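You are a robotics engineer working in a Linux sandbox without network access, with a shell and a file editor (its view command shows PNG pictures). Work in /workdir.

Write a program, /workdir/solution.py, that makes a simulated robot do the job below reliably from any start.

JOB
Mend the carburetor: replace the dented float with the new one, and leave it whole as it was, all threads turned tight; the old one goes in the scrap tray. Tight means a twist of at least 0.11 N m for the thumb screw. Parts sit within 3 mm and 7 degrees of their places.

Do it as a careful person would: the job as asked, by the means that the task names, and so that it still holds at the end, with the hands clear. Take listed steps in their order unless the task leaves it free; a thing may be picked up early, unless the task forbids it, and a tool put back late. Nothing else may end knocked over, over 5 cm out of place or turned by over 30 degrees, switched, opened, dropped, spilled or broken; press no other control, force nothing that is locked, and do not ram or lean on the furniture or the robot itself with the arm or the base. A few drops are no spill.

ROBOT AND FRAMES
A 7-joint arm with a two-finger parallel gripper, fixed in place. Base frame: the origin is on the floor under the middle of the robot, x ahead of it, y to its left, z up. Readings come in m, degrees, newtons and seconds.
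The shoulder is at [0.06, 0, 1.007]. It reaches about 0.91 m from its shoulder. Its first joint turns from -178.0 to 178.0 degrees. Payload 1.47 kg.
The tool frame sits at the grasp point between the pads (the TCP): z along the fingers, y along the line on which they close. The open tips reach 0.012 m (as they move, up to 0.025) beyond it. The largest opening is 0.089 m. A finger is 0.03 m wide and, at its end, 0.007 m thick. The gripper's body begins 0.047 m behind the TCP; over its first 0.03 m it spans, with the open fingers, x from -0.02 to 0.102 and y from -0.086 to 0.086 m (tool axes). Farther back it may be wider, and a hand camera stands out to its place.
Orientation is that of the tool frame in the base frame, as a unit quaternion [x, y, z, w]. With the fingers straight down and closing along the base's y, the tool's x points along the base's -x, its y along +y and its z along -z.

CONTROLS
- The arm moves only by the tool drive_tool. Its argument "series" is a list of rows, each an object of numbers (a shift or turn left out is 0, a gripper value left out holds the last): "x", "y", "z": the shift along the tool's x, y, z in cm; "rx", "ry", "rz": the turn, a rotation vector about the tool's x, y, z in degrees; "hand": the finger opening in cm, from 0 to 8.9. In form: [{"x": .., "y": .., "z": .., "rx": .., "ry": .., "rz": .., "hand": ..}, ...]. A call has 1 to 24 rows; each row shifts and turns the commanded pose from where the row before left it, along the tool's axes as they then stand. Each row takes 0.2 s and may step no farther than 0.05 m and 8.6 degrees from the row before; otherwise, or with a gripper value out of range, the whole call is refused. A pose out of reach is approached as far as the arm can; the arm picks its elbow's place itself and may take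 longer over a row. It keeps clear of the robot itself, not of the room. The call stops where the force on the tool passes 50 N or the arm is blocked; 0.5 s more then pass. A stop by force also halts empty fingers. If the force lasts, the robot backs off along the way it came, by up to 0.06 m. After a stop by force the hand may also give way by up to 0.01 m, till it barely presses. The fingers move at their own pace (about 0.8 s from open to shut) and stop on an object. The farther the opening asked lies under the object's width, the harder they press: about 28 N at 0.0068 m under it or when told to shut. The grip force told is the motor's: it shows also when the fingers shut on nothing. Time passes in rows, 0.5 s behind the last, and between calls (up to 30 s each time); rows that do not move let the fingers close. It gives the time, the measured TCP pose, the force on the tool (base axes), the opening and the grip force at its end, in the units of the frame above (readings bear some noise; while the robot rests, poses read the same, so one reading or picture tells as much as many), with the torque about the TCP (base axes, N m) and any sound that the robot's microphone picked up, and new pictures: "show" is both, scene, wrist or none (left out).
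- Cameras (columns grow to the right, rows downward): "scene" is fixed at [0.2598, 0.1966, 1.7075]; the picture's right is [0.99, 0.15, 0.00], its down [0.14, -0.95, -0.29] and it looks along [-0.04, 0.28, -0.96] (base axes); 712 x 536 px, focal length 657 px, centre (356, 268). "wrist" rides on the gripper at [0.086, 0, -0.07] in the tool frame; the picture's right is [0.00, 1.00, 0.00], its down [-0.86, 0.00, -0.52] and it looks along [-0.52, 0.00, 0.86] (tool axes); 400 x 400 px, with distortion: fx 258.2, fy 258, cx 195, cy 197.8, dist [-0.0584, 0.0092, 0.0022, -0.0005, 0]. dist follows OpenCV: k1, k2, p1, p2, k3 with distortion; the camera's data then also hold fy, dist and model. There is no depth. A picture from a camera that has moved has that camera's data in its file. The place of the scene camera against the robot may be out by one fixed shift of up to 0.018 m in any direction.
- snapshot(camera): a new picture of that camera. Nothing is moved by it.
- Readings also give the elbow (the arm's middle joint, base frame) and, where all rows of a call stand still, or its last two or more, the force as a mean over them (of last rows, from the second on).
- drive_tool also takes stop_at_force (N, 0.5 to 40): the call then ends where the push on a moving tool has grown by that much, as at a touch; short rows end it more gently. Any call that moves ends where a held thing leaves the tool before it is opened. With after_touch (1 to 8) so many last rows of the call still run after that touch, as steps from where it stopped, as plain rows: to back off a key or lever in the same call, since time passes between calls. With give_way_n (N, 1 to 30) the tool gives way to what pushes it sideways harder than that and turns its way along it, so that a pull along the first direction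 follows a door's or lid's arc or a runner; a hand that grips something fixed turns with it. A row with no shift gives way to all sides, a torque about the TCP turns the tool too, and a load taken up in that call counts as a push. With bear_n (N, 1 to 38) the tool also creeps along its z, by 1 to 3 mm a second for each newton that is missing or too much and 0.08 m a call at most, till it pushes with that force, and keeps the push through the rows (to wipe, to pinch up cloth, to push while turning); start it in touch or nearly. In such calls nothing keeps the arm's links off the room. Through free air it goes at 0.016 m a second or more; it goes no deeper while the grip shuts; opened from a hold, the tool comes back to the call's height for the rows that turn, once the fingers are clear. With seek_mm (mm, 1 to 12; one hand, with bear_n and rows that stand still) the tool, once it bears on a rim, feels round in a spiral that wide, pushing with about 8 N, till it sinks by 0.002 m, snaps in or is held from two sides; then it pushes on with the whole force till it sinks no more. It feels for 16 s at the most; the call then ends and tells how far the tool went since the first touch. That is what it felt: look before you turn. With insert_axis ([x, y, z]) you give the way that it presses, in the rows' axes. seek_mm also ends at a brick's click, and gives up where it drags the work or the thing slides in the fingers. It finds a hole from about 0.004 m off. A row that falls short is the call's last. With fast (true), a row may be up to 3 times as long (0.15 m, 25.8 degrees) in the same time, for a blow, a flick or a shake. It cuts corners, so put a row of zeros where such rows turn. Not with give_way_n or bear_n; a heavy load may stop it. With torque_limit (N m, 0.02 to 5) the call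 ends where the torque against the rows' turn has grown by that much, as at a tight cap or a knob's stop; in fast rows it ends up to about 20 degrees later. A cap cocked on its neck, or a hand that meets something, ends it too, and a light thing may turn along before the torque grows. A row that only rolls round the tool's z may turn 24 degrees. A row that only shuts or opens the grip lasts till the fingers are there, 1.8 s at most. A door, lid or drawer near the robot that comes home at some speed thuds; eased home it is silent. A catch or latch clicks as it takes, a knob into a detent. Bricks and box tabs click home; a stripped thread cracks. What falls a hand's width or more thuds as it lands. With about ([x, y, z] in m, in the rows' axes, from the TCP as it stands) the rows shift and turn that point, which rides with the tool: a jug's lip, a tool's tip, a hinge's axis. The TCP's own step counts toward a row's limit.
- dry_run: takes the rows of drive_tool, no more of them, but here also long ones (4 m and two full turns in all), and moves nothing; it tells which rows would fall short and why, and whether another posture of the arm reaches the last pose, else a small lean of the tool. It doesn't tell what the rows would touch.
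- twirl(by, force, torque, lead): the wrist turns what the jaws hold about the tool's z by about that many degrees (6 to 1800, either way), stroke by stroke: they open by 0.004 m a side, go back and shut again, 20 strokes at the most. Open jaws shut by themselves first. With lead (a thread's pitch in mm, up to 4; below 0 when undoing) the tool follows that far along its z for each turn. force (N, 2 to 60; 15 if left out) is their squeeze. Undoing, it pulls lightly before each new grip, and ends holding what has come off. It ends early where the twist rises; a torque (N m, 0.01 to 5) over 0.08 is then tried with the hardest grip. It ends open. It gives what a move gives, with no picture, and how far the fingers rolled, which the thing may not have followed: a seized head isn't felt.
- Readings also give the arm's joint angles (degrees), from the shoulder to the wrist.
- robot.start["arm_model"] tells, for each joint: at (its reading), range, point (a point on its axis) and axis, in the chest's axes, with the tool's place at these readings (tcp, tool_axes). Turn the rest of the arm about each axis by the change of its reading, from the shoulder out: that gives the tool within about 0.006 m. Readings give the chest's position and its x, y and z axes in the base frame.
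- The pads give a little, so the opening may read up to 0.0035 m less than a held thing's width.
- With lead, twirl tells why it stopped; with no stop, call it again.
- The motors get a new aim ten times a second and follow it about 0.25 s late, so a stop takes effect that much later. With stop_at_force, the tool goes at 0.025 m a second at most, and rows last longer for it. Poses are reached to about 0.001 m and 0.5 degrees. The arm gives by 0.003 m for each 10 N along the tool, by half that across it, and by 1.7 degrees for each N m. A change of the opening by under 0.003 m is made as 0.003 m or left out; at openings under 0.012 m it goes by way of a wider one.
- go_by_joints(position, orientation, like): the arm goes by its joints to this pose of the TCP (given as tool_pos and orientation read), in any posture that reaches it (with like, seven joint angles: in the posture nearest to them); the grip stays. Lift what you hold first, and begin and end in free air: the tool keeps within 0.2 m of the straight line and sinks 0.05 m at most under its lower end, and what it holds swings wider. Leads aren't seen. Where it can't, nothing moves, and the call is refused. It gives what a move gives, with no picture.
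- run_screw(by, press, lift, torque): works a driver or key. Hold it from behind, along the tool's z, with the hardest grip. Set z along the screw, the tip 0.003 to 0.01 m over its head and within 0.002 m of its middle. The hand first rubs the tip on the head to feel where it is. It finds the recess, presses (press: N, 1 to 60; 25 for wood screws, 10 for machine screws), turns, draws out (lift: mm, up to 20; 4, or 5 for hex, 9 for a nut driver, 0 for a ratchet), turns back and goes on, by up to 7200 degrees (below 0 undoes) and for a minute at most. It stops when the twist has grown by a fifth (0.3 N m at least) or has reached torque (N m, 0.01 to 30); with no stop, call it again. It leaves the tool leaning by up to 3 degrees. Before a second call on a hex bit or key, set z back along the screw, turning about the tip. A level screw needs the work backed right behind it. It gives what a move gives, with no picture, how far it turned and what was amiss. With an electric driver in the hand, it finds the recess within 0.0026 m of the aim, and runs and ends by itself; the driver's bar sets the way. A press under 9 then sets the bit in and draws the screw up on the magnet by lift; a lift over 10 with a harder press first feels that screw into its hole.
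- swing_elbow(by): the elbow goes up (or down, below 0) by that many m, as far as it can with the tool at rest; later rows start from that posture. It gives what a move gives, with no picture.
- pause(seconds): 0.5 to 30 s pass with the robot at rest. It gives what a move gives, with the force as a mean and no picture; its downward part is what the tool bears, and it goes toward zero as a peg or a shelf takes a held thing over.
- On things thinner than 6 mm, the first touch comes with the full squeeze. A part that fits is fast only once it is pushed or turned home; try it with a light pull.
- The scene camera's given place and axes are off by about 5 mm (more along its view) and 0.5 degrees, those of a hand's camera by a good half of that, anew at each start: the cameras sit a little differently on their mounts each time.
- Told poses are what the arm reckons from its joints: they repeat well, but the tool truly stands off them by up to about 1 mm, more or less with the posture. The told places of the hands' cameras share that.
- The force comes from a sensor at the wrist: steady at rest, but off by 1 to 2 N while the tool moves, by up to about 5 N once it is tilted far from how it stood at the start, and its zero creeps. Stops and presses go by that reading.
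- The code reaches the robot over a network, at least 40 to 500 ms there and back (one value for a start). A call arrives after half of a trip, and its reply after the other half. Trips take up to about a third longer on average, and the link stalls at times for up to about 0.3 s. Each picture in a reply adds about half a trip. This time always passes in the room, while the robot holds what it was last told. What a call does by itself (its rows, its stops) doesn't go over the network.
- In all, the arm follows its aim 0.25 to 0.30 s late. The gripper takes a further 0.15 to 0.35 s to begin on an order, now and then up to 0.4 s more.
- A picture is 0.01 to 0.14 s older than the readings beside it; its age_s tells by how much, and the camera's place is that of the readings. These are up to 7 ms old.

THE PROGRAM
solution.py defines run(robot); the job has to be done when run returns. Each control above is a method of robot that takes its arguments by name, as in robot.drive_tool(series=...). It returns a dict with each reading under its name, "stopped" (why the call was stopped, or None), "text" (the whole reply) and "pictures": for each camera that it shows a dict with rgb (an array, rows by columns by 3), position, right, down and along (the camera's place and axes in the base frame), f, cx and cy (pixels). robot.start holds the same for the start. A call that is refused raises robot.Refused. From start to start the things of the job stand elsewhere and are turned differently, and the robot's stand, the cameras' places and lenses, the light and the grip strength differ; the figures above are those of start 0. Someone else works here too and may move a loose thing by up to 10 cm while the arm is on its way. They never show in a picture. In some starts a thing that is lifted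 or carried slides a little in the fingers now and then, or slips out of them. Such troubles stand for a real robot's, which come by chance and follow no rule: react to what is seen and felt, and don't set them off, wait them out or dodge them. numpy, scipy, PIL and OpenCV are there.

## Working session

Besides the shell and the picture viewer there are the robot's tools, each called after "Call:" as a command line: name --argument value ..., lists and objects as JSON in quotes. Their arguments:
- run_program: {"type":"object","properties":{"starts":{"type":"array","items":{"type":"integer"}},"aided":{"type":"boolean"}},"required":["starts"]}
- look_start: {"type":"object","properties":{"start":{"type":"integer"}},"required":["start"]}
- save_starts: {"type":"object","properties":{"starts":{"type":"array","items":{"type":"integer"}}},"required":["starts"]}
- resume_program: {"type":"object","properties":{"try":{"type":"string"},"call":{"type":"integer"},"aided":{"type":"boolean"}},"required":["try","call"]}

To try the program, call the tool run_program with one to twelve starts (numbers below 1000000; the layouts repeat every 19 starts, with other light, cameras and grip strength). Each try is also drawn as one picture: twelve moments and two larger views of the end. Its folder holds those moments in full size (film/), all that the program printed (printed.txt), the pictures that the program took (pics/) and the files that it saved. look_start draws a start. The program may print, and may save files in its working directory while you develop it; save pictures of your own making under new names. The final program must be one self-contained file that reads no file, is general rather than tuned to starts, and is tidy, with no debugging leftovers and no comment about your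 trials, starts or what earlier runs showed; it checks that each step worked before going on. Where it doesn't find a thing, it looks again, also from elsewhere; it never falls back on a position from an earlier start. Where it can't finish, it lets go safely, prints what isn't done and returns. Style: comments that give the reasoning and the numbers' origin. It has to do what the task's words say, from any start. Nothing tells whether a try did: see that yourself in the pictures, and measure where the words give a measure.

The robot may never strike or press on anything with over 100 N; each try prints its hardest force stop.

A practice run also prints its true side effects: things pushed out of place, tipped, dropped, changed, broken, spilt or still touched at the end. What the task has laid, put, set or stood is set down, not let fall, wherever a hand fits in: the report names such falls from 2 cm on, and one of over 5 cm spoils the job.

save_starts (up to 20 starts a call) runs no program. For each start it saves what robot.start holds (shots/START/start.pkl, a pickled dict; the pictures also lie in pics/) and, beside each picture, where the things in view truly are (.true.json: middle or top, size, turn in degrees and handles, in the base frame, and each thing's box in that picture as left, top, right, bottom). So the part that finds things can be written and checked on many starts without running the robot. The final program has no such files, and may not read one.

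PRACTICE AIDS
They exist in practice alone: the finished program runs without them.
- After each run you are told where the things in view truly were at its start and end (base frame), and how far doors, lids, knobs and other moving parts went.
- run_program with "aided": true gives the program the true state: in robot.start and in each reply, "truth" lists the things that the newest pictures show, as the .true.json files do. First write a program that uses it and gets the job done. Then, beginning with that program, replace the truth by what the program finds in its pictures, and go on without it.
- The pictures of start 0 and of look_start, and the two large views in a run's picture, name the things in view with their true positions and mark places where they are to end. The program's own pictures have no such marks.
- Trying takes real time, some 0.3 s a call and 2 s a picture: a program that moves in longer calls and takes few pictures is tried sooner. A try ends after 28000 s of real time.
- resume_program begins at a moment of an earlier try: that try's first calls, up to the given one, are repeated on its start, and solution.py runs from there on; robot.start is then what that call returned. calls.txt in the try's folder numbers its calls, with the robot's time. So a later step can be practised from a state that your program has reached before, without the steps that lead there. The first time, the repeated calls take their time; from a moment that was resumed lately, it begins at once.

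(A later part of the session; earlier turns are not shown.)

```bash
cd /workdir && sed -n 272,305p src/30_vision.py; cat src/50_room.py
```

```text
            mean = [cv2.filter2D(chart, -1, (k / k.sum()).astype(np.float32)) for k in [stamp] + sides]
            yield mean[0] - 0.5 * (np.max(mean[1:], axis=0) + np.mean(mean[1:], axis=0))

    def edge_matches(self, outlines, yaws):
        """For each yaw and place, the share of the outlines along which the picture has an edge."""
        fields = []
        for curve in outlines:
            chart = self.view.read(self.view.cue("any"), self.view.project(at_height_all(self.ground, curve[0, 2])))
            slope = (cv2.Sobel(chart, -1, 1, 0) + 1j * cv2.Sobel(chart, -1, 0, 1)) / 8
            # Squaring a slope doubles its angle, which makes a rise and a fall alike. The grain's slopes are 0.03.
            along = gaussian_filter((slope ** 2).sum(axis=2), 0.8)
            fields.append(self.shown * along / (np.abs(along) + 0.03 ** 2))
        spectra = fft2(np.array(fields, np.complex64))
        for yaw in yaws:
            stamps = np.zeros_like(spectra)
            for stamp, curve in zip(stamps, outlines):
                corners = place(pose(yaw=yaw), curve) / self.cell
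                points, normals = along_curve(corners, corners[:, :2])
                np.add.at(stamp, tuple(np.round(points[:, 1::-1]).astype(int).T), (normals @ (1, 1j)) ** 2)
            yield ifft2((spectra * fft2(stamps).conj()).sum(axis=0)).real / np.abs(stamps).sum()


def candidates(shape, view, level, up, count, blockers):
    """Rough poses of a shape lying on a level with its direction `up` upwards, where the picture matches it best."""
    rest = shape.stood(turned_up(up), level)
    outlines = []
    for points in (place(rest, solid.points) for solid in shape.solids[:2]):
        # From above, a body's outline is at the top of its widest part.
        hull = points[ConvexHull(points[:, :2]).vertices]
        widest = np.linalg.norm(points[:, None, :2] - hull[:, :2], axis=2).min(axis=1) < 0.1 * MM
        outlines.append(at_height_all(hull, points[widest, 2].max()))
    height, size = outlines[0][0, 2], np.ptp(shape.points, axis=0).max()
    if view.eye[2] < height + 0.03:
        return []
# --------------------------------------------------------------------------
# Room for the hand
# --------------------------------------------------------------------------

class Thing:
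    """A shape, the pose in which it was last seen, and whether it is believed to be there still."""

    def __init__(self, shape, T=None):
        self.shape, self.pose, self.known = shape, T, T is not None
        self.tight, self.missed_at = False, np.full(3, np.inf)

    def solids(self):
        return [Solid(place(self.pose, solid.points)) for solid in self.shape.solids]

    def middle(self):
        points = place(self.pose, self.shape.points)
        return (points.min(axis=0) + points.max(axis=0)) / 2


def surface(corners, spacing):
    """Points on the faces of a box."""
    low, high = corners.min(axis=0), corners.max(axis=0)
    grid = np.array(np.meshgrid(*[np.linspace(a, b, int((b - a) / spacing) + 2) for a, b in zip(low, high)]))
    points = grid.reshape(3, -1).T
    return points[(np.isclose(points, low) | np.isclose(points, high)).any(axis=1)]


@lru_cache(maxsize=None)
def hand_points(millimetres, fingers_only=False):
    """Points on the hand at an opening. Its body, whose sizes are less well known, is taken 3 mm larger."""
    fingers, links, body = hand_boxes(millimetres * MM)
    upper = links + [corners + 3 * MM * np.sign(corners - corners.mean(axis=0)) for corners in body]
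    return np.vstack([surface(corners, 3.5 * MM) for corners in fingers]
                     + [surface(corners, 8 * MM) for corners in upper if not fingers_only])


@lru_cache(maxsize=None)
def part_points(shape):
    return np.vstack([surface(solid.points, 4 * MM) if len(solid.points) == 8 else np.vstack(
        [(solid.points - solid.points.mean(axis=0)) * (share, share, 1) + solid.points.mean(axis=0)
         for share in (1.0, 0.8, 0.6, 0.4, 0.2)]) for solid in shape.solids])


# A grip is the tool's pose in the part's frame, the part's width there, and how much it is disliked.
Grip = namedtuple("Grip", "tool width cost")


@lru_cache(maxsize=None)
def grips(shape, askew):
    """All ways to pinch a shape, 15 degrees apart, in which the fingers meet it with their pads alone.

    In grips that are askew the closing fingers first turn the part, so it is not known exactly how they hold it."""
    found = []
    for (middle, line, width, dislike), sign, angle in itertools.product(shape.pinches, (1, -1), range(0, 360, 15)):
        closing = sign * line
        along = turn_matrix(np.radians(angle) * closing) @ np.roll(line, 1)
        square = frame(np.column_stack([np.cross(closing, along), closing, along]), np.array(middle) * MM)
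        fingers = np.vstack([hand_points(int(width) + gap, True) for gap in (8 if askew else 3, 12)])
        # The tips reach `depth` mm past the pinch's middle, which lies `aside` mm off the pads' middle.
        ways = [(0, skew) for skew in (-15, 15, -30, 30)] if askew else [(aside, 0) for aside in (0, -4, 4, -8, 8)]
        for depth, (aside, skew) in itertools.product((8, 5, 3), ways):
            tool = square @ pose(-aside * MM, 0, depth * MM - fingertip_reach(width * MM), yaw=skew)
            points = place(tool, fingers)
            if min(solid.distance(points).min() for solid in shape.solids) > 0.5 * MM:
                found.append(Grip(tool, width * MM, dislike + 0.7 * (8 - depth) ** 2 + 2.5 * abs(aside) + abs(skew)))
    return found


class Bench:
    """A map of the bench around the carburetor, in the carburetor's frame: what is bare, and how high things stand."""

    # The work area reaches SIDE to either side. On the left the bench ends at a wall, which has the bench's colour.
    HALF, CELL, SIDE, WALL = 0.5, 1 * MM, 0.335, -0.405
    # What the carburetor has below its top face: base plate, flange, throttle lever, fuel inlet with nut, four bolts.
    FITTINGS = [box(-85, 85, -50, 88, -115, -107), box(-62, 62, -6, 68, -80, -64), box(-76, -59, 10, 52, -75, -24),
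                box(17, 24, -87, -59, -26, -18), box(11, 30, -67, -59, -31, -12),
                *(cylinder(7.5, -107, -103, x, y) for x in (-74, 74) for y in (-40, 78))]
    # The body in convex pieces that leave the bowl and its notches open; they hide things from the camera.
    BULK = [box(-59, 59, -59, 59, -45, -31.5), box(-59, 59, 1, 59, -45, -1), box(-59, 59, -59, -52.7, -45, -1),
            box(-59, -41, -59, 59, -45, -7), box(41, 59, -59, 59, -45, -7), box(-45, 45, 10, 50, -115, -45)]

    def __init__(self, carburetor, views):
        self.frame, self.z = carburetor, carburetor[2, 3] + BENCH_Z
        self.local = inverse(carburetor)
        self.bulk = [Solid(place(carburetor, corners)) for corners in self.BULK]
        size = int(2 * self.HALF / self.CELL)

        # The bench's colour on a 4 mm grid: the median over the views that show each place.
        steps = (np.arange(size // 4) * 4 + 2) * self.CELL - self.HALF
        x, y = np.meshgrid(steps, steps)
        ground = place(carburetor, np.dstack([x, y, np.full_like(x, BENCH_Z)]))
        colours = []
        for view in views:
            hidden = ~view.shows(ground.reshape(-1, 3), self.bulk).reshape(x.shape)
            colours.append(np.ma.array(view.read(cv2.blur(view.channels, (3, 3)), view.project(ground)),
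                                       mask=np.dstack([hidden] * 3)))
        colour = np.ma.median(np.ma.array(colours), axis=0)
        r, g, b = np.moveaxis(colour.filled(0.0), 2, 0)

        # The floor is only a little less red than the bench, so the front edge is found as a long straight step
        # in redness: over 0.04 there, under 0.02 along the grain.
        redness = np.ma.log((colour[..., 0] + 0.1) / (colour[..., 1] + 0.1))[:, np.abs(steps) < 0.25]
        step = np.ma.median(redness[3:] - redness[:-3], axis=1).filled(1.0)
        self.front = steps[1:-2][(step > 0.032) & (steps[1:-2] < -0.1)].max(initial=-self.HALF)
        bare = (tint(r, g, b) < 0.3) & (g > 0.2) & (y > self.front + 0.005)
        bare = cv2.morphologyEx(bare.astype(np.uint8), cv2.MORPH_CLOSE, np.ones((3, 3)))
        self.bare = cv2.resize(bare, (size, size), interpolation=cv2.INTER_NEAREST)

        self.fixed = np.full((size, size), self.z, np.float32)
        # A large white patch behind the carburetor is the leaflet on its stand, 0.27 m tall. It leans away, rising
        # less than 2 mm for each mm behind its foot.
        paper = ((b > 1.35 * r) & (g > 0.9) & (y > 0.1)).astype(np.uint8)
        for contour in cv2.findContours(paper, cv2.RETR_EXTERNAL, cv2.CHAIN_APPROX_SIMPLE)[0]:
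            if cv2.contourArea(contour) * (4 * self.CELL) ** 2 > 0.003:
                self.stamp(self.fixed, at_height_all(ground[contour[:, 0, 1], contour[:, 0, 0]], self.z + 0.27), 10)
        np.minimum(self.fixed, self.z + 2 * self.CELL * np.cumsum(self.fixed > self.z + 0.1, axis=0), out=self.fixed)
        # Whatever stands beyond the work area's sides is taken to be as tall as the ignition leads there.
        across = np.arange(size) * self.CELL - self.HALF
        self.fixed[(self.bare == 0) & (np.abs(across) > self.SIDE)] = self.z + 0.23
        self.fixed[:, across < self.WALL] = self.z + 2.0
        for corners in self.FITTINGS + [BODY.solids[0].points]:
            self.stamp(self.fixed, place(carburetor, corners), 2)
        for dowel in BODY.solids[1:]:
            self.stamp(self.fixed, place(carburetor, dowel.points), 1)
        # The bowl, less 1 mm all round; its floor is 30.5 mm down.
        cv2.fillPoly(self.fixed, [self.cells(place(carburetor, box(-38.4, 38.4, -50.4, -1, 0, 0)[[0, 2, 6, 4]]))],
                     float(carburetor[2, 3] - 30.5 * MM))
        self.furnish([])

    def cells(self, points):
        cells = np.round((place(self.local, points)[:, :2] + self.HALF) / self.CELL)
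        return np.clip(cells, 0, 2 * self.HALF / self.CELL - 1).astype(np.int32)

    def stamp(self, heights, points, margin):
        """Raises the map to the points' top over their outline, widened by `margin` cells."""
        hull = cv2.convexHull(self.cells(points))
        low, high = np.maximum(hull.min(axis=(0, 1)) - margin, 0), hull.max(axis=(0, 1)) + margin + 1
        patch = heights[low[1]:high[1], low[0]:high[0]]
        mask = np.zeros(patch.shape, np.uint8)
        cv2.fillConvexPoly(mask, hull - low, 1)
        cv2.polylines(mask, [hull - low], True, 1, 2 * margin)
        np.maximum(patch, points[:, 2].max(), out=patch, where=mask > 0)

    def furnish(self, things):
        self.heights = self.fixed.copy()
        for thing in things:
            if thing.shape is TRAY:
                rim = place(thing.pose, outline(63, 48, 9, 28))
                self.stamp(self.heights, at_height_all(rim, self.z + TRAY_FLOOR), 0)
                for ends in zip(rim, np.roll(rim, 1, axis=0)):
                    self.stamp(self.heights, np.array(ends), 5)
            else:
                for solid in thing.shape.solids:
                    self.stamp(self.heights, place(thing.pose, solid.points), 2)
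        # Fast moves have no fine force stop. They keep 10 mm from all sides, since the arm cuts corners, and stay
        # over the tallest loose thing (37 mm) everywhere, since somebody may have moved it.
        self.padded = np.maximum(cv2.dilate(self.heights, np.ones((21, 21))), self.z + 37 * MM)

    def clearance(self, points, fast=False):
        """How far the points could be lowered before one meets something; below 0 they are in something."""
        column, row = self.cells(points).T
        return (points[:, 2] - (self.padded if fast else self.heights)[row, column]).min()

    def has_room(self, tool, millimetres):
        """Whether the hand, opened that far, stands 1.5 mm clear. The bench alone is much quicker to test."""
        points = hand_points(millimetres)
        return ((points @ tool[2, :3]).min() + tool[2, 3] > self.z + 1.5 * MM
                and self.clearance(place(tool, points)) > 1.5 * MM)

    def covers(self, point):
        """Whether a point lies over the part of the bench that things can have got to."""
        x, y, _ = place(self.local, point)
        return abs(x) < self.SIDE + 0.05 and self.front - 0.02 < y < 0.35

    def shun(self, point, radius):
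        cv2.circle(self.bare, self.cells(point[None])[0].tolist(), int(radius / self.CELL), 0, -1)

    def free_spots(self, half_size, count=6):
        """Bare places for a thing, best first: with room for the hand around it, but not far from the carburetor."""
        free = (self.bare > 0) & (self.heights < self.z + 1 * MM)
        room = cv2.distanceTransform(np.pad(free, 1).astype(np.uint8), cv2.DIST_C, 3)[1:-1:5, 1:-1:5] * self.CELL
        x, y = np.meshgrid(*[np.arange(len(room)) * 5 * self.CELL - self.HALF] * 2)
        # Up to 45 mm of room all round is worth having: an open finger needs that much. The arm's links pass
        # over what lies behind the carburetor, and the leaflet stands there, so the front is preferred.
        cost = np.hypot(x, y) + 0.3 * np.maximum(y, 0) - 4 * np.minimum(room - half_size, 0.045)
        cost[(room < half_size + 6 * MM) | (np.abs(x) > self.SIDE - half_size - 0.02)] = np.inf
        spots = []
        while len(spots) < count and np.isfinite(cost.min()):
            at = np.unravel_index(cost.argmin(), cost.shape)
            spots.append(place(self.frame, (x[at], y[at], BENCH_Z)))
            cost[np.hypot(x - x[at], y - y[at]) < 0.05] = np.inf
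        return spots
```

```bash
cd /workdir && cat src/60_finding.py
```

```text
# --------------------------------------------------------------------------
# Finding things
# --------------------------------------------------------------------------

def spot_carburetor(view):
    """The carburetor's rough pose from its two red screws, or None.

    Their heads are 100 mm apart, which gives the distance. That puts the small ones drawn on the leaflet far
    below any bench."""
    fits = []
    for (a, area_a), (b, area_b) in itertools.permutations(view.blobs("red"), 2):
        rays = view.on_level([a, b], view.eye[2] - 1.0) - view.eye
        heads = view.eye + rays * 0.1 / np.linalg.norm(rays[0] - rays[1])
        discs = np.array([area_a, area_b]) * view.pixel_size(heads.mean(axis=0)) ** 2 / (np.pi * 0.01 ** 2)
        if 0.6 < heads[0, 2] < 1.1 and 0.5 < discs.min() and discs.max() < 2.2:
            T = pose(*heads.mean(axis=0), yaw=bearing(heads[0] - heads[1])) @ pose(0, 40 * MM, -22 * MM)
            fits.append(fit(HORN, T, [view], np.array([0.01, 0.01, 0.01, 1e-4, 1e-4, 0.1]), reaches=(4, 3, 2.5)))
    best = max(fits, key=merit, default=None)
    return best.pose if best and merit(best) > 0.45 else None


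def merit(found):
    """A fit's support, discounted where less than half of the thing is in sight or its colour is missing."""
    return found.support * min(2 * found.seen, 1.0) * min(4 * found.colour, 1.0)


class Workplace:
    """What is known of the bench and of the things on it, and the looks that keep this up to date."""

    # Below this merit a fit is taken to have missed its thing; true fits reach 0.6 to 1, false ones 0.2 to 0.4.
    FOUND = 0.5

    def __init__(self, arm):
        self.arm, self.bench = arm, None
        self.body, self.horn, self.block, self.tray = Thing(BODY), Thing(HORN), Thing(BLOCK), Thing(TRAY)
        self.baffle, self.old_float, self.new_float = Thing(BAFFLE), Thing(OLD_FLOAT), Thing(NEW_FLOAT)
        self.screws = [Thing(SCREW), Thing(SCREW)]
        self.things = [self.horn, self.block, self.tray, self.baffle, self.old_float, self.new_float] + self.screws
        # The thing in the fingers, and its pose in the tool frame.
        self.held, self.in_hand = None, None

    def find_carburetor(self):
        """Brings the hand over the carburetor and returns its rough pose."""
        arm, pictures = self.arm, self.arm.robot.start["pictures"]
        scene = arm.view_of(pictures["scene"], "scene")
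        seen = [spot_carburetor(view) for view in (scene, arm.view_of(pictures["wrist"]))]
        points = [T[:3, 3] for T in seen if T is not None]
        # Failing that, the hand looks where the fixed camera looks, and to either side of it.
        watched = scene.on_level([scene.centre], arm.shoulder[2] - 0.2)[0]
        points += [place(pose(*arm.shoulder, yaw=arm.azimuth(watched) + turn), (0.42, 0, -0.17))
                   for turn in (0, -25, 25, -50)]
        arm.move(at_height(arm.aim, max(arm.aim[2, 3], points[0][2] + 0.3)), opening=WIDE_OPEN)
        for _ in range(len(points)):
            point = points.pop(0)
            arm.unfold(looking_at(point, arm.azimuth(point), 20, 0.4))
            T = spot_carburetor(arm.look())
            if T is not None:
                return T
            # The arm may have been in the fixed camera's way before.
            T = spot_carburetor(arm.look("scene"))
            if T is not None and np.linalg.norm(T[:3, 3] - point) > 0.05:
                points.insert(0, T[:3, 3])
        raise Trouble("the carburetor was not found")

    def survey(self):
        """Looks at the carburetor from all sides: that calibrates the hand camera, places the parts, maps the bench."""
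        arm = self.arm
        rough = self.find_carburetor()
        middle, shots = place(rough, (0, 0, 15 * MM)), []
        # Twist, tilt and distance. The hand stays 50 mm over the throat and short of the leaflet.
        for twist, tilt, distance in [(0, 25, 0.35), (0, 0, 0.23), (70, 0, 0.2), (70, 25, 0.25), (135, 10, 0.21),
                                      (0, 25, 0.23), (-70, 25, 0.2), (-70, 0, 0.25), (-135, 10, 0.21)]:
            arm.move(looking_at(middle, arm.azimuth(middle) + twist, tilt, distance))
            shots.append((arm.picture(), "wrist", arm.tool))
        arm.wood["wrist"] = bench_colour([shot[0] for shot in shots])
        arm.correction = calibrate([arm.view_of(*shot) for shot in shots])
        views = [arm.view_of(*shot) for shot in shots]

        heads = [Solid(place(rough, cylinder(10, 6, 24, *hole))) for hole in SCREW_HOLES]
        found = fit(HORN, rough, views[1:], LEVEL, reaches=(12, 8, 6, 4, 3, 2.5), blockers=heads)
        if merit(found) < self.FOUND:
            raise Trouble("the carburetor does not look as it should")
        self.body.pose = self.horn.pose = found.pose
        self.body.known = self.horn.known = True
        self.bench = Bench(found.pose, views)
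        for screw, hole in zip(self.screws, SCREW_HOLES):
            screw.pose = found.pose @ pose(*np.array(hole) * MM, SCREW_TIGHT_Z)
            screw.known = True
        # These only need rough places for now; each is looked at closely when its turn comes.
        for thing in (self.tray, self.block, self.new_float):
            fits = self.search(thing, views[0], self.bench.z, thing.shape.ups[:1])
            if fits and merit(fits[0]) > 0.35:
                thing.pose = fits[0].pose

    def others(self, *apart_from):
        return [t for t in self.things if t.pose is not None and t is not self.held and t not in apart_from]

    def neighbours(self, thing):
        """The things on the bench that stand nearer to a thing than an open finger is thick, nearest first."""
        points = place(thing.pose, part_points(thing.shape))
        gaps = [(min(solid.distance(points).min() for solid in other.solids()), other) for other in self.others(thing)
                if other.shape.bottom(other.pose) < self.bench.z + 2 * MM]
        return [other for gap, other in sorted(gaps, key=lambda pair: pair[0]) if gap < 25 * MM]

    def blockers(self, thing):
        """What can hide a thing. The tray is too low and open for that."""
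        solids = [solid for other in self.others(thing, self.tray) if other.known for solid in other.solids()]
        if self.held not in (None, thing):
            solids += Thing(self.held.shape, self.arm.tool @ self.in_hand).solids()
        return solids + ([] if thing is self.body else self.bench.bulk)

    def clearance(self, tool):
        """How far the hand, with what it holds, could sink from a pose and still be free to move fast."""
        points = hand_points(int(round(self.arm.opening / (4 * MM))) * 4)
        if self.held:
            points = np.vstack([points, place(self.in_hand, part_points(self.held.shape))])
        return self.bench.clearance(place(tool, points), fast=True)

    def above(self, tool, margin=0.015):
        """The pose, raised as far as it takes to be clear of everything."""
        self.bench.furnish(self.others())
        return shifted(tool, max(margin - self.clearance(tool), 0.0) * UP)

    def unwind(self):
        """Restores the plain posture if need be. The hand may sink by 50 mm on the way, so it rises first."""
        if self.arm.wound_up():
            with suppress(OutOfReach):
                self.arm.move(self.above(self.arm.aim, 0.06), step=0.025)
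                self.arm.unfold(self.arm.aim)

    def travel(self, goal):
        """Goes to a pose in free air: straight where that is clear, else up, across and down."""
        arm = self.arm
        self.unwind()
        self.bench.furnish(self.others())

        def lack(start, end):
            return 0.012 - min(self.clearance(T) for T in arm.path(start, end, 0.012))

        legs = [goal]
        if lack(arm.aim, goal) > 2 * MM:
            level = max(arm.aim[2, 3], goal[2, 3])
            level += max(lack(at_height(arm.aim, level), at_height(goal, level)), 0.0)
            legs = [at_height(arm.aim, level), at_height(goal, level), goal]
        if not arm.reaches(legs):
            raise OutOfReach("the arm cannot get there")
        for leg in legs:
            if max(apart(arm.aim, leg)[0] / MM, apart(arm.aim, leg)[1]) > 1:
                arm.move(leg, step=0.025 if self.held else 0.04)

    def look_at(self, point, twist=0, tilt=25, distance=0.2):
        """A view of a point, from as near that side and distance as there is room and the arm reaches."""
        self.bench.furnish(self.others())
        side = np.copysign(1, twist)
        # Twist, tilt, and how far the whole view leans back towards the robot, which serves for far points.
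        for twist, tilt, back in [(twist, tilt, 0), (twist, 0, 0), (twist + 40 * side, 0, 0), (50 * side, -15, 0),
                                  (twist, tilt, 20), (twist, tilt, 35)]:
            pivot = pose(*point, yaw=self.arm.azimuth(point), pitch=-back)
            for farther in np.arange(0, 0.25, 0.02):
                tool = pivot @ looking_at(np.zeros(3), twist, 0 if self.held else tilt, distance + farther)
                if self.clearance(tool) > 0.015:
                    break
            with suppress(OutOfReach):
                self.travel(self.above(tool))
                return self.arm.look()
        raise OutOfReach("the arm cannot bring the camera there")

    def refit(self, thing, views, freedom=LYING):
        """Updates a thing's pose from views of the place where it should be; returns whether it is there."""
        found = fit(thing.shape, thing.pose, views, freedom, blockers=self.blockers(thing))
        thing.known = merit(found) > self.FOUND
        if thing.known:
            thing.pose = found.pose
        return thing.known

    def confirm(self, thing, view):
        """Makes sure from one close view that nobody has moved a thing.

        This view shares the arm's error in this posture, but is surer of nothing else than the earlier views from
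        several sides were; so the pose is moved halfway."""
        found = fit(thing.shape, thing.pose, [view], reaches=(5, 4, 3, 2.5), blockers=self.blockers(thing))
        if merit(found) < 0.3 or apart(found.pose, thing.pose)[0] > 4 * MM:
            # If it was missed in this very place before, and then found there, it is only hard to see from here.
            if np.linalg.norm(thing.pose[:3, 3] - thing.missed_at) > 3 * MM:
                thing.known, thing.missed_at = False, thing.pose[:3, 3]
                raise Trouble(f"the {thing.shape.name} is not where it was")
        elif merit(found) > 0.6:
            halfway = between(thing.pose, found.pose, 0.5)
            thing.pose = frame(thing.pose[:3, :3], halfway[:3, 3]) if thing.shape is SCREW else halfway

    def screw_places(self):
        """The poses in which a screw stands in a hole: tight, on its thread's start, or in the block."""
        holes = [(self.body, hole, z) for hole in SCREW_HOLES for z in (SCREW_TIGHT_Z, SCREW_START_Z)]
        holes += [(self.block, hole, SCREW_PARKED_Z) for hole in BLOCK_HOLES if self.block.pose is not None]
        return [holder.pose @ pose(*np.array(hole) * MM, z) for holder, hole, z in holes]

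    def search(self, thing, view, level, ups, count=3):
        """Fits of a thing anywhere in a view, best first, but for those that are some other thing's picture."""
        shape, blockers = thing.shape, self.blockers(thing)
        # The screws look like each other, and pieces of the air horn and the tray like a brass float.
        alike = (HORN, TRAY) if thing is self.new_float else (shape,)
        taken = [solid for other in self.others(thing) if other.known and other.shape in alike
                 for solid in other.solids()]

        def mistaken(T):
            sight = view.eye + 2 * (T[None, :3, 3] - view.eye)
            return any(solid.hides(view.eye, sight, 1 * MM)[0] for solid in taken)

        starts = [T for up in ups for T in candidates(shape, view, level, up, count, blockers)]
        starts += ([] if thing.pose is None else [thing.pose]) + (self.screw_places() if shape is SCREW else [])
        fits = [fit(shape, T, [view], reaches=(6, 4, 2.5), blockers=blockers) for T in starts if not mistaken(T)]
        return sorted((found for found in fits if not mistaken(found.pose)), key=merit, reverse=True)

    def recognise(self, thing, point, views):
        """The best fit of a thing near a point, whichever way up and at whatever height it lies."""
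        shape, blockers, eye = thing.shape, self.blockers(thing), views[0].eye
        fits = []
        for up in list(shape.ups) + ([Z] if shape is SCREW else []):
            level = point[2] - np.ptp(place(turned_up(up), shape.points)[:, 2]) / 2
            for rough in self.search(thing, views[0], max(level, self.bench.z), [up], 2)[:3]:
                # One view gives the sight line to it; the others tell how far along that line it is.
                ray = rough.pose[:3, 3] - eye
                lifts = self.bench.z + np.arange(0, 0.15, 0.006) - shape.bottom(rough.pose)
                tries = [shifted(rough.pose, ray * lift / ray[2]) for lift in lifts]
                for T in (rough.pose, tries[0], max(tries, key=lambda T: colour_seen(shape, T, views))):
                    fits.append(fit(shape, T, views, LEVEL, blockers=blockers))
        # Upside down and a little raised, a float looks much the same; so resting on the bench counts for a fit.
        best = max((found for found in fits if merit(found) > 0.15), default=None,
                   key=lambda found: merit(found) + 0.1 * (abs(shape.bottom(found.pose) - self.bench.z) < 2 * MM))
        return self.refine(thing, best.pose, views) if best else NO_FIT

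    def refine(self, thing, T, views, expected=()):
        """Fits a thing as resting flat where it should or could; as raised or leaning if the views clearly say so."""
        shape, blockers = thing.shape, self.blockers(thing)
        if not shape.pinches:
            return fit(shape, shape.stood(T, self.bench.z), views, blockers=blockers)
        free = fit(shape, T, views, LEVEL, blockers=blockers)

        def near(poses):
            gaps = [(S - free.pose)[:3, 3] for S in poses]
            return [S for S, gap in zip(poses, gaps) if np.hypot(*gap[:2]) < 5 * MM and abs(gap[2]) < 10 * MM]

        holes = near(self.screw_places()) if shape is SCREW and lean(T) < 20 else []
        rests = holes or near([*expected, shape.stood(free.pose, self.bench.z)])
        best = max([NO_FIT] + [fit(shape, S, views, blockers=blockers) for S in rests], key=merit)
        best = free if merit(free) > merit(best) + 0.1 else best
        # A hole holds a screw upright, and too little of it shows there to measure a lean.
        if holes and merit(best) > self.FOUND:
            return best
        heading = pose(yaw=bearing(free.pose[:3, 2] if shape is SCREW else free.pose[:3, 0]))[:3, :3]
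        tips = [np.radians(tip) * axis for tip in (20, -20, 40, -40) for axis in heading.T[:2] if merit(best) < 0.8]
        starts = [free.pose] + [frame(turn_matrix(tip) @ free.pose[:3, :3], free.pose[:3, 3]) for tip in tips]
        leaning = max((fit(shape, S, views, LOOSE, blockers=blockers) for S in starts), key=merit)
        return leaning if merit(leaning) > max(merit(free), merit(best)) + 0.1 else best

    def hints(self, thing):
        """Points at which a thing may be: where it was last, then what views of the whole bench suggest."""
        if thing.pose is not None:
            yield thing.middle()
        last = self.bench.frame[:3, 3] if thing.pose is None else thing.pose[:3, 3]
        looks = [(last, 0, 28)] + [(place(self.bench.frame, (x, y, 0)), twist, tilt) for x, y, twist, tilt in [
            (0.17, -0.05, 0, 28), (-0.17, -0.05, 0, 28), (0, 0.05, 0, 10), (0.1, 0, 110, 0), (-0.1, 0, -110, 0),
            (0.27, 0.08, 0, 28), (-0.27, 0.08, 0, 28)]]
        levels = [self.bench.z] + ([self.bench.frame[2, 3] - 0.01] if thing.shape.pinches else [])
        for point, twist, tilt in looks:
            try:
                view = self.look_at(np.r_[point[:2], self.bench.z], twist, tilt, 0.38)
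            except OutOfReach:
                continue
            fits = [found for level in levels for found in self.search(thing, view, level, thing.shape.ups[:2])]
            offered = []
            for found in sorted(fits, key=merit, reverse=True):
                pixel = view.project(found.pose[:3, 3])
                new = all(np.linalg.norm(pixel - p) > 15 for p in offered)
                if merit(found) > 0.35 and new and len(offered) < 2 and self.bench.covers(found.pose[:3, 3]):
                    offered.append(pixel)
                    yield Thing(thing.shape, found.pose).middle()

    def inspect(self, thing, point):
        """Looks for a thing near a point, and from three sides if there is a sign of it; returns the best fit."""
        distance = 0.19 + np.ptp(thing.shape.points, axis=0).max() / 2
        views = [self.look_at(point, 0, 25, distance)]
        glimpse = self.search(thing, views[0], max(point[2] - 0.01, self.bench.z), thing.shape.ups[:2], 2)
        if not glimpse or merit(glimpse[0]) < 0.3:
            return NO_FIT
        point = Thing(thing.shape, glimpse[0].pose).middle()
        for twist in (75, -75):
            with suppress(OutOfReach):
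                views.append(self.look_at(point, twist, 5, distance))
        return self.recognise(thing, point, views) if len(views) > 1 else NO_FIT

    def locate(self, thing):
        """Finds out where a thing is and how it lies, looking farther afield until it is found."""
        thing.known, best = False, NO_FIT
        for point in self.hints(thing):
            with suppress(OutOfReach):
                best = max(best, self.inspect(thing, point), key=merit)
            # Straight rims match other edges by chance, so more is asked of them before the search ends early.
            if merit(best) > (0.75 if thing.shape.rims else self.FOUND):
                break
        if merit(best) < self.FOUND:
            raise Lost(f"the {thing.shape.name} was not found")
        thing.pose, thing.known = best.pose, True
```

```bash
cd /workdir && sed -n 1,300p src/70_handling.py
```

```text
# --------------------------------------------------------------------------
# Places where parts go
# --------------------------------------------------------------------------

class Seat:
    """A fitted place in a holder. The part begins to engage `entry` above it, and can slide in it along `slack`."""

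    def __init__(self, holder, offset, entry, slack=None):
        self.holder, self.offset, self.entry, self.slack = holder, offset, entry, slack
        # Stopping less than halfway in tells a part that stands on the rim from one that is home.
        self.play = min(0.45 * entry, 4 * MM)

    def targets(self, work, thing):
        return thing.shape.alike(self.holder.pose @ self.offset)

    def holds(self, work, thing):
        # A little within the job's 3 mm and 7 degrees. Heights are seen less surely, and have been felt.
        gaps = [((thing.pose - T)[:3, 3], apart(thing.pose, T)[1]) for T in self.targets(work, thing)]
        return any(np.hypot(*gap[:2]) < 2.8 * MM and abs(gap[2]) < self.play
                   and (angle < 6 or thing.shape is SCREW and angle < 15) for gap, angle in gaps)


class Thread(Seat):
    """A tapped hole. The screw is stood on the thread's start, and belongs all the way in and tight."""

    def __init__(self, body, hole):
        super().__init__(body, pose(*np.array(hole) * MM, SCREW_START_Z), 8 * MM)

    def rise(self, screw):
        """How far a screw in this hole stands above its tight place; infinite for one that is elsewhere."""
        local = inverse(self.holder.pose @ self.offset) @ screw.pose
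        inside = np.hypot(*local[:2, 3]) < 4 * MM and local[2, 3] < 3 * MM and lean(local) < 20
        return local[2, 3] + SCREW_START_Z - SCREW_TIGHT_Z if inside else np.inf

    def holds(self, work, thing):
        return thing.tight and self.rise(thing) < self.play


class Bin:
    """The middle of the tray's floor, any way round and any way up."""

    # Whatever stops it lower than the rim (22 mm over the floor) is inside the tray.
    entry, play, slack = 0.0, 18 * MM, None

    def __init__(self, tray):
        self.holder = tray

    def targets(self, work, thing):
        rest = frame(thing.shape.settled(work.pose_of(thing))[1][:3, :3], np.zeros(3))
        return [thing.shape.stood(self.holder.pose @ pose(yaw=yaw) @ rest, work.bench.z + TRAY_FLOOR)
                for yaw in range(0, 360, 30)]

    def holds(self, work, thing):
        points = place(inverse(self.holder.pose) @ thing.pose, thing.shape.points)
        return (np.abs(points[:, :2]) < (64 * MM, 49 * MM)).all() and points[:, 2].min() < 12 * MM


class Parking:
    """Any bare place on the bench, upright and square to the carburetor."""

    holder, entry, play, slack = None, 0.0, 12 * MM, None

    def targets(self, work, thing):
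        half_size = np.abs(thing.shape.points[:, :2]).max()
        return [thing.shape.stood(frame(work.bench.frame[:3, :3], spot), work.bench.z)
                for spot in work.bench.free_spots(half_size)]

    def holds(self, work, thing):
        return abs(thing.shape.bottom(thing.pose) - work.bench.z) < 3 * MM


class Layover(Parking):
    """One pose on the bench, from which a part is taken up again in another grip."""

    def __init__(self, T):
        self.pose = T

    def targets(self, work, thing):
        return [self.pose]


class Anywhere(Parking):
    """Any bare place on the bench, leaning as it does in the fingers."""

    def targets(self, work, thing):
        axes = frame(work.pose_of(thing)[:3, :3], np.zeros(3))
        return [thing.shape.stood(pose(*spot, yaw=yaw) @ axes, work.bench.z)
                for spot in work.bench.free_spots(np.abs(thing.shape.points).max()) for yaw in range(0, 360, 60)]


# --------------------------------------------------------------------------
# Picking up and putting down
# --------------------------------------------------------------------------

# A hand at a part: what it costs, the part's pose, how far the fingers can open, how far they must keep aside.
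Hold = namedtuple("Hold", "cost pose opening aside")
# One move of a thing: in which grip, the holds at its start and end, and to which place.
Move = namedtuple("Move", "thing grip start end goal")
# Tilted further from upright, the hand's body comes down to the bench.
MAX_TILT = 63.0
# Offsets at which a part is offered to its seat. The seats have 0.5 to 1 mm of play, and the aim is good to 2 mm.
SEARCH = np.array([(0, 0), (0, 1.3), (0, -1.3), (1.3, 0), (-1.3, 0)]) * MM


class Planner(Workplace):
    """Chooses grips and places."""

    def __init__(self, arm):
        super().__init__(arm)
        # Tool poses that the arm was found not to reach.
        self.unreachable = []

    def pose_of(self, thing):
        return self.arm.tool @ self.in_hand if thing is self.held else thing.pose

    def threaded(self, thing):
        return thing.shape is SCREW and any(np.isfinite(Thread(self.body, hole).rise(thing)) for hole in SCREW_HOLES)

    def awkwardness(self, tool):
        """Upright hands with the camera away from the robot are best. Within 0.2 m of its middle a wrist meets it."""
        tilt = 180 - lean(tool)
        if tilt > MAX_TILT or abs(tool[2, 1]) > 0.65:
            return np.inf
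        twist, radius = abs(self.arm.twist(tool)), self.arm.wrist_radius(tool)
        gaps = [apart(tool, T) for T in self.unreachable]
        if twist > MAX_TWIST or radius < 0.2 or any(length < 0.04 and angle < 20 for length, angle in gaps):
            return np.inf
        return tilt + 0.05 * twist + 0.3 * max(twist - 110, 0) + 200 * max(0.28 - radius, 0)

    def strain(self, tool):
        """The wrist's strain at a pose, or above it at the height at which the hand passes over the carburetor."""
        return max(self.arm.strain(T) for T in (tool, at_height(tool, self.bench.frame[2, 3] + 0.09)))

    def best_hold(self, poses, tool_on_part, width):
        """The cheapest of a part's poses at which the hand has room, or None."""
        best = None
        for cost, k in sorted((self.awkwardness(T @ tool_on_part) + 0.01 * k, k) for k, T in enumerate(poses)):
            if cost >= (best.cost if best else np.inf):
                break
            # The fingers open by 6 mm a side where they can. The bowl leaves them only 2.5 mm, and that only in
            # its middle; from there they push a part that lies a little off into line.
            in_bowl = np.abs(place(self.bench.local, poses[k][:3, 3])).max() < 0.05
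            for gap, aside in [(12, 0), (8, 0), (5, 0)] + [(5, aside) for aside in (1.5, -1.5, 3, -3) if in_bowl]:
                opening, extra = int(round(width / MM)) + gap, 12 - gap + 15 * abs(aside)
                tool = poses[k] @ tool_on_part @ frame(np.eye(3), aside * MM * Y)
                if self.bench.has_room(tool, opening):
                    total = cost + extra + self.strain(tool)
                    if total < (best.cost if best else np.inf):
                        best = Hold(total, poses[k], opening * MM, aside * MM)
                    break
        return best

    def direct(self, thing, T, goal, targets):
        """The best move that takes a thing from the pose T to one of the goal's targets, or None."""
        if not targets:
            return None
        best, best_cost = None, np.inf
        starts, choice = thing.shape.alike(T), grips(thing.shape, askew=False)
        if isinstance(goal, Thread) or self.threaded(thing):
            # A screw is turned about the tool's axis, so it must be on it.
            choice = [g for g in choice if lean(g.tool) > 179 and np.hypot(*g.tool[:2, 3]) < 0.1 * MM]

        # No grip can cost less than its two tilts, which spares trying most of them.
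        fingers = np.array([grip.tool[:3, 2] for grip in choice])
        tilts = np.array([np.degrees(np.arccos(np.clip(-fingers @ np.array(poses)[:, 2, :3].T, -1, 1))).min(axis=1)
                          for poses in (starts, targets)])
        bounds = np.where(tilts.max(axis=0) > MAX_TILT, np.inf, tilts.sum(axis=0) + [grip.cost for grip in choice])
        for k in np.argsort(bounds):
            if bounds[k] >= best_cost:
                break
            grip = choice[k]
            start = self.best_hold(starts, grip.tool, grip.width)
            end = start and self.best_hold(targets, grip.tool, grip.width)
            if end and grip.cost + start.cost + end.cost < best_cost:
                best, best_cost = Move(thing, grip, start, end, goal), grip.cost + start.cost + end.cost
        return best

    def takes(self, shape, lying, askew=False):
        """The grips that can take a shape as it lies, each with its hold, cheapest first."""
        poses = shape.alike(lying)
        pairs = [(grip, self.best_hold(poses, grip.tool, grip.width)) for grip in grips(shape, askew=askew)]
        return sorted((pair for pair in pairs if pair[1]), key=lambda pair: pair[0].cost + pair[1].cost)

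    def detour(self, thing, lying, goal, targets):
        """A move from the pose `lying` to a layover on the bench from which the goal is nearer at hand, or None."""
        shape, options = thing.shape, []
        way_up, _, tip = shape.settled(lying)
        way_up = way_up if tip < 20 else len(shape.ups)
        spots = self.bench.free_spots(np.abs(shape.points).max() + 0.01, 3)
        # Grips that differ only in how deep or how far aside they take it share their layovers.
        picks = {}
        for grip, start in self.takes(shape, lying):
            picks.setdefault(rounded(grip.tool[:3, :3]), []).append((grip, start))
        for group in picks.values():
            grip, start = group[0]
            for tilt, roll in [(t, 0) for t in range(-15, 61, 15)] + [(0, 40), (0, -40)]:
                T = hand_down(np.zeros(3), 0, tilt) @ pose(roll=roll) @ frame(grip.tool[:3, :3].T, np.zeros(3))
                k, rest, tip = shape.settled(T)
                # Let go, it tips onto its broadest face from 45 degrees, and onto a narrow one from about 25.
                if tip > (16 if k else 31) or 0 < k >= way_up:
                    continue
                for (rank, spot), twist in itertools.product(enumerate(spots), (0, 45, -45, 90, -90, 135, -135)):
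                    there = pose(*spot, yaw=self.arm.azimuth(spot) + twist)
                    cost = grip.cost + start.cost + self.awkwardness(there @ T @ grip.tool) + 2 * tip + 5 * rank
                    options.append((500 * k + cost, k, group, shape.stood(there @ T, self.bench.z),
                                    shape.stood(there @ rest, self.bench.z)))
        hopeless = set()
        for _, k, group, T, rest in sorted(options, key=lambda option: option[0]):
            for grip, start in group if rounded(rest) not in hopeless and len(hopeless) < 15 else []:
                end = self.best_hold([T], grip.tool, grip.width)
                if end and self.leads_on(thing, rest, goal, targets, k > 0):
                    return Move(thing, grip, start, end, Layover(T))
                if end:
                    hopeless.add(rounded(rest))
                    break
        return None

    def set_aside(self, thing, suits):
        """A move of a thing, in any grip, to some other place where the way it comes to rest suits; or None."""
        shape = thing.shape
        self.bench.furnish(self.others())
        places = Anywhere().targets(self, thing)
        self.bench.furnish(self.others(thing))
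        takes = self.takes(shape, thing.pose) or self.takes(shape, thing.pose, askew=True)
        for T in places:
            ends = ((grip, start, self.best_hold(shape.alike(T), grip.tool, grip.width)) for grip, start in takes[:20])
            grip, start, end = next((option for option in ends if option[2]), [None] * 3)
            if end and suits(shape.stood(shape.settled(T)[1], self.bench.z)):
                return Move(thing, grip, start, end, Layover(end.pose))
        return None

    def leads_on(self, thing, lying, goal, targets, by_detour=True):
        return self.direct(thing, lying, goal, targets) or by_detour and self.detour(thing, lying, goal, targets)

    def moves(self, thing, goal):
        """Moves that get a thing to its goal or nearer to it, best first; None for a kind that has no room."""
        self.bench.furnish(self.others(thing))
        if self.threaded(thing):
            thing.pose = pose(*thing.pose[:3, 3])
        # A screw that cannot be taken from straight above is first stood in the block. The slanted fingers then
        # reach below its head, so it is let go when it is half way in.
        for goal in [goal] + ([self.free_hole(thing, 7 * MM)] if thing.shape is SCREW else []):
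            targets = goal.targets(self, thing)
            yield self.direct(thing, thing.pose, goal, targets)
        if self.threaded(thing):
            return
        yield self.detour(thing, thing.pose, goal, targets)
        # A thing that is hemmed in or lies the wrong way round goes where it is handier, or a neighbour makes room.
        yield self.set_aside(thing, lambda rest: self.leads_on(thing, rest, goal, targets))
        for other in self.neighbours(thing):
            if other.shape.pinches:
                yield self.set_aside(other, lambda rest: True)

    def plan(self, thing, goal):
        """The best move for a thing that the arm can really make."""
        self.unwind()
        for _ in range(12):
            move = next(filter(None, self.moves(thing, goal)), None)
            if move is None:
                break
            start, end = move.start.pose @ move.grip.tool, move.end.pose @ move.grip.tool
            way = [self.above(start), start, self.above(start), self.above(end), end]
            if self.arm.reaches(way):
                return move
            self.unreachable.append(end if self.arm.reaches(way[:2]) else start)
        thing.known = False
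        raise OutOfReach(f"there is no way to take the {thing.shape.name}")

    def free_hole(self, screw, short=0.0):
        """The hole in the block that is farther from the other screw, to be entered all the way or stopping short."""
        other = self.screws[screw is self.screws[0]]
        seats = [Seat(self.block, pose(*np.array(hole) * MM, SCREW_PARKED_Z + short), 14 * MM - short)
                 for hole in BLOCK_HOLES]
        return max(seats, key=lambda seat: apart(self.block.pose @ seat.offset, other.pose)[0])


class Handler(Planner):
    """Moves things from where they are to where they should be."""

    def __init__(self, arm):
        super().__init__(arm)
        # The grip on the held thing, and its pose in the tool frame before any sliding.
        self.grip, self.as_taken = None, None

    def pick(self, thing, grip, hold):
        arm, around = self.arm, grip.tool @ pose(y=hold.aside)
        thing.pose = hold.pose
        arm.open(hold.opening)
        self.travel(self.above(thing.pose @ around))
        self.confirm(thing, arm.look())
        goal = thing.pose @ around
        arm.feel(at_height(goal, arm.aim[2, 3]))
        if arm.feel(goal, force=5):
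            # A touch just short of the goal is what the thing lies on.
            if arm.tool[2, 3] > goal[2, 3] + 2.5 * MM:
                thing.known = False
                raise Trouble(f"the hand met something beside the {thing.shape.name}")
            arm.feel(shifted(arm.aim, 0.5 * MM * UP), force=14)
        self.confirm(thing, arm.look())
        goal = at_height(thing.pose @ around, arm.aim[2, 3])
```

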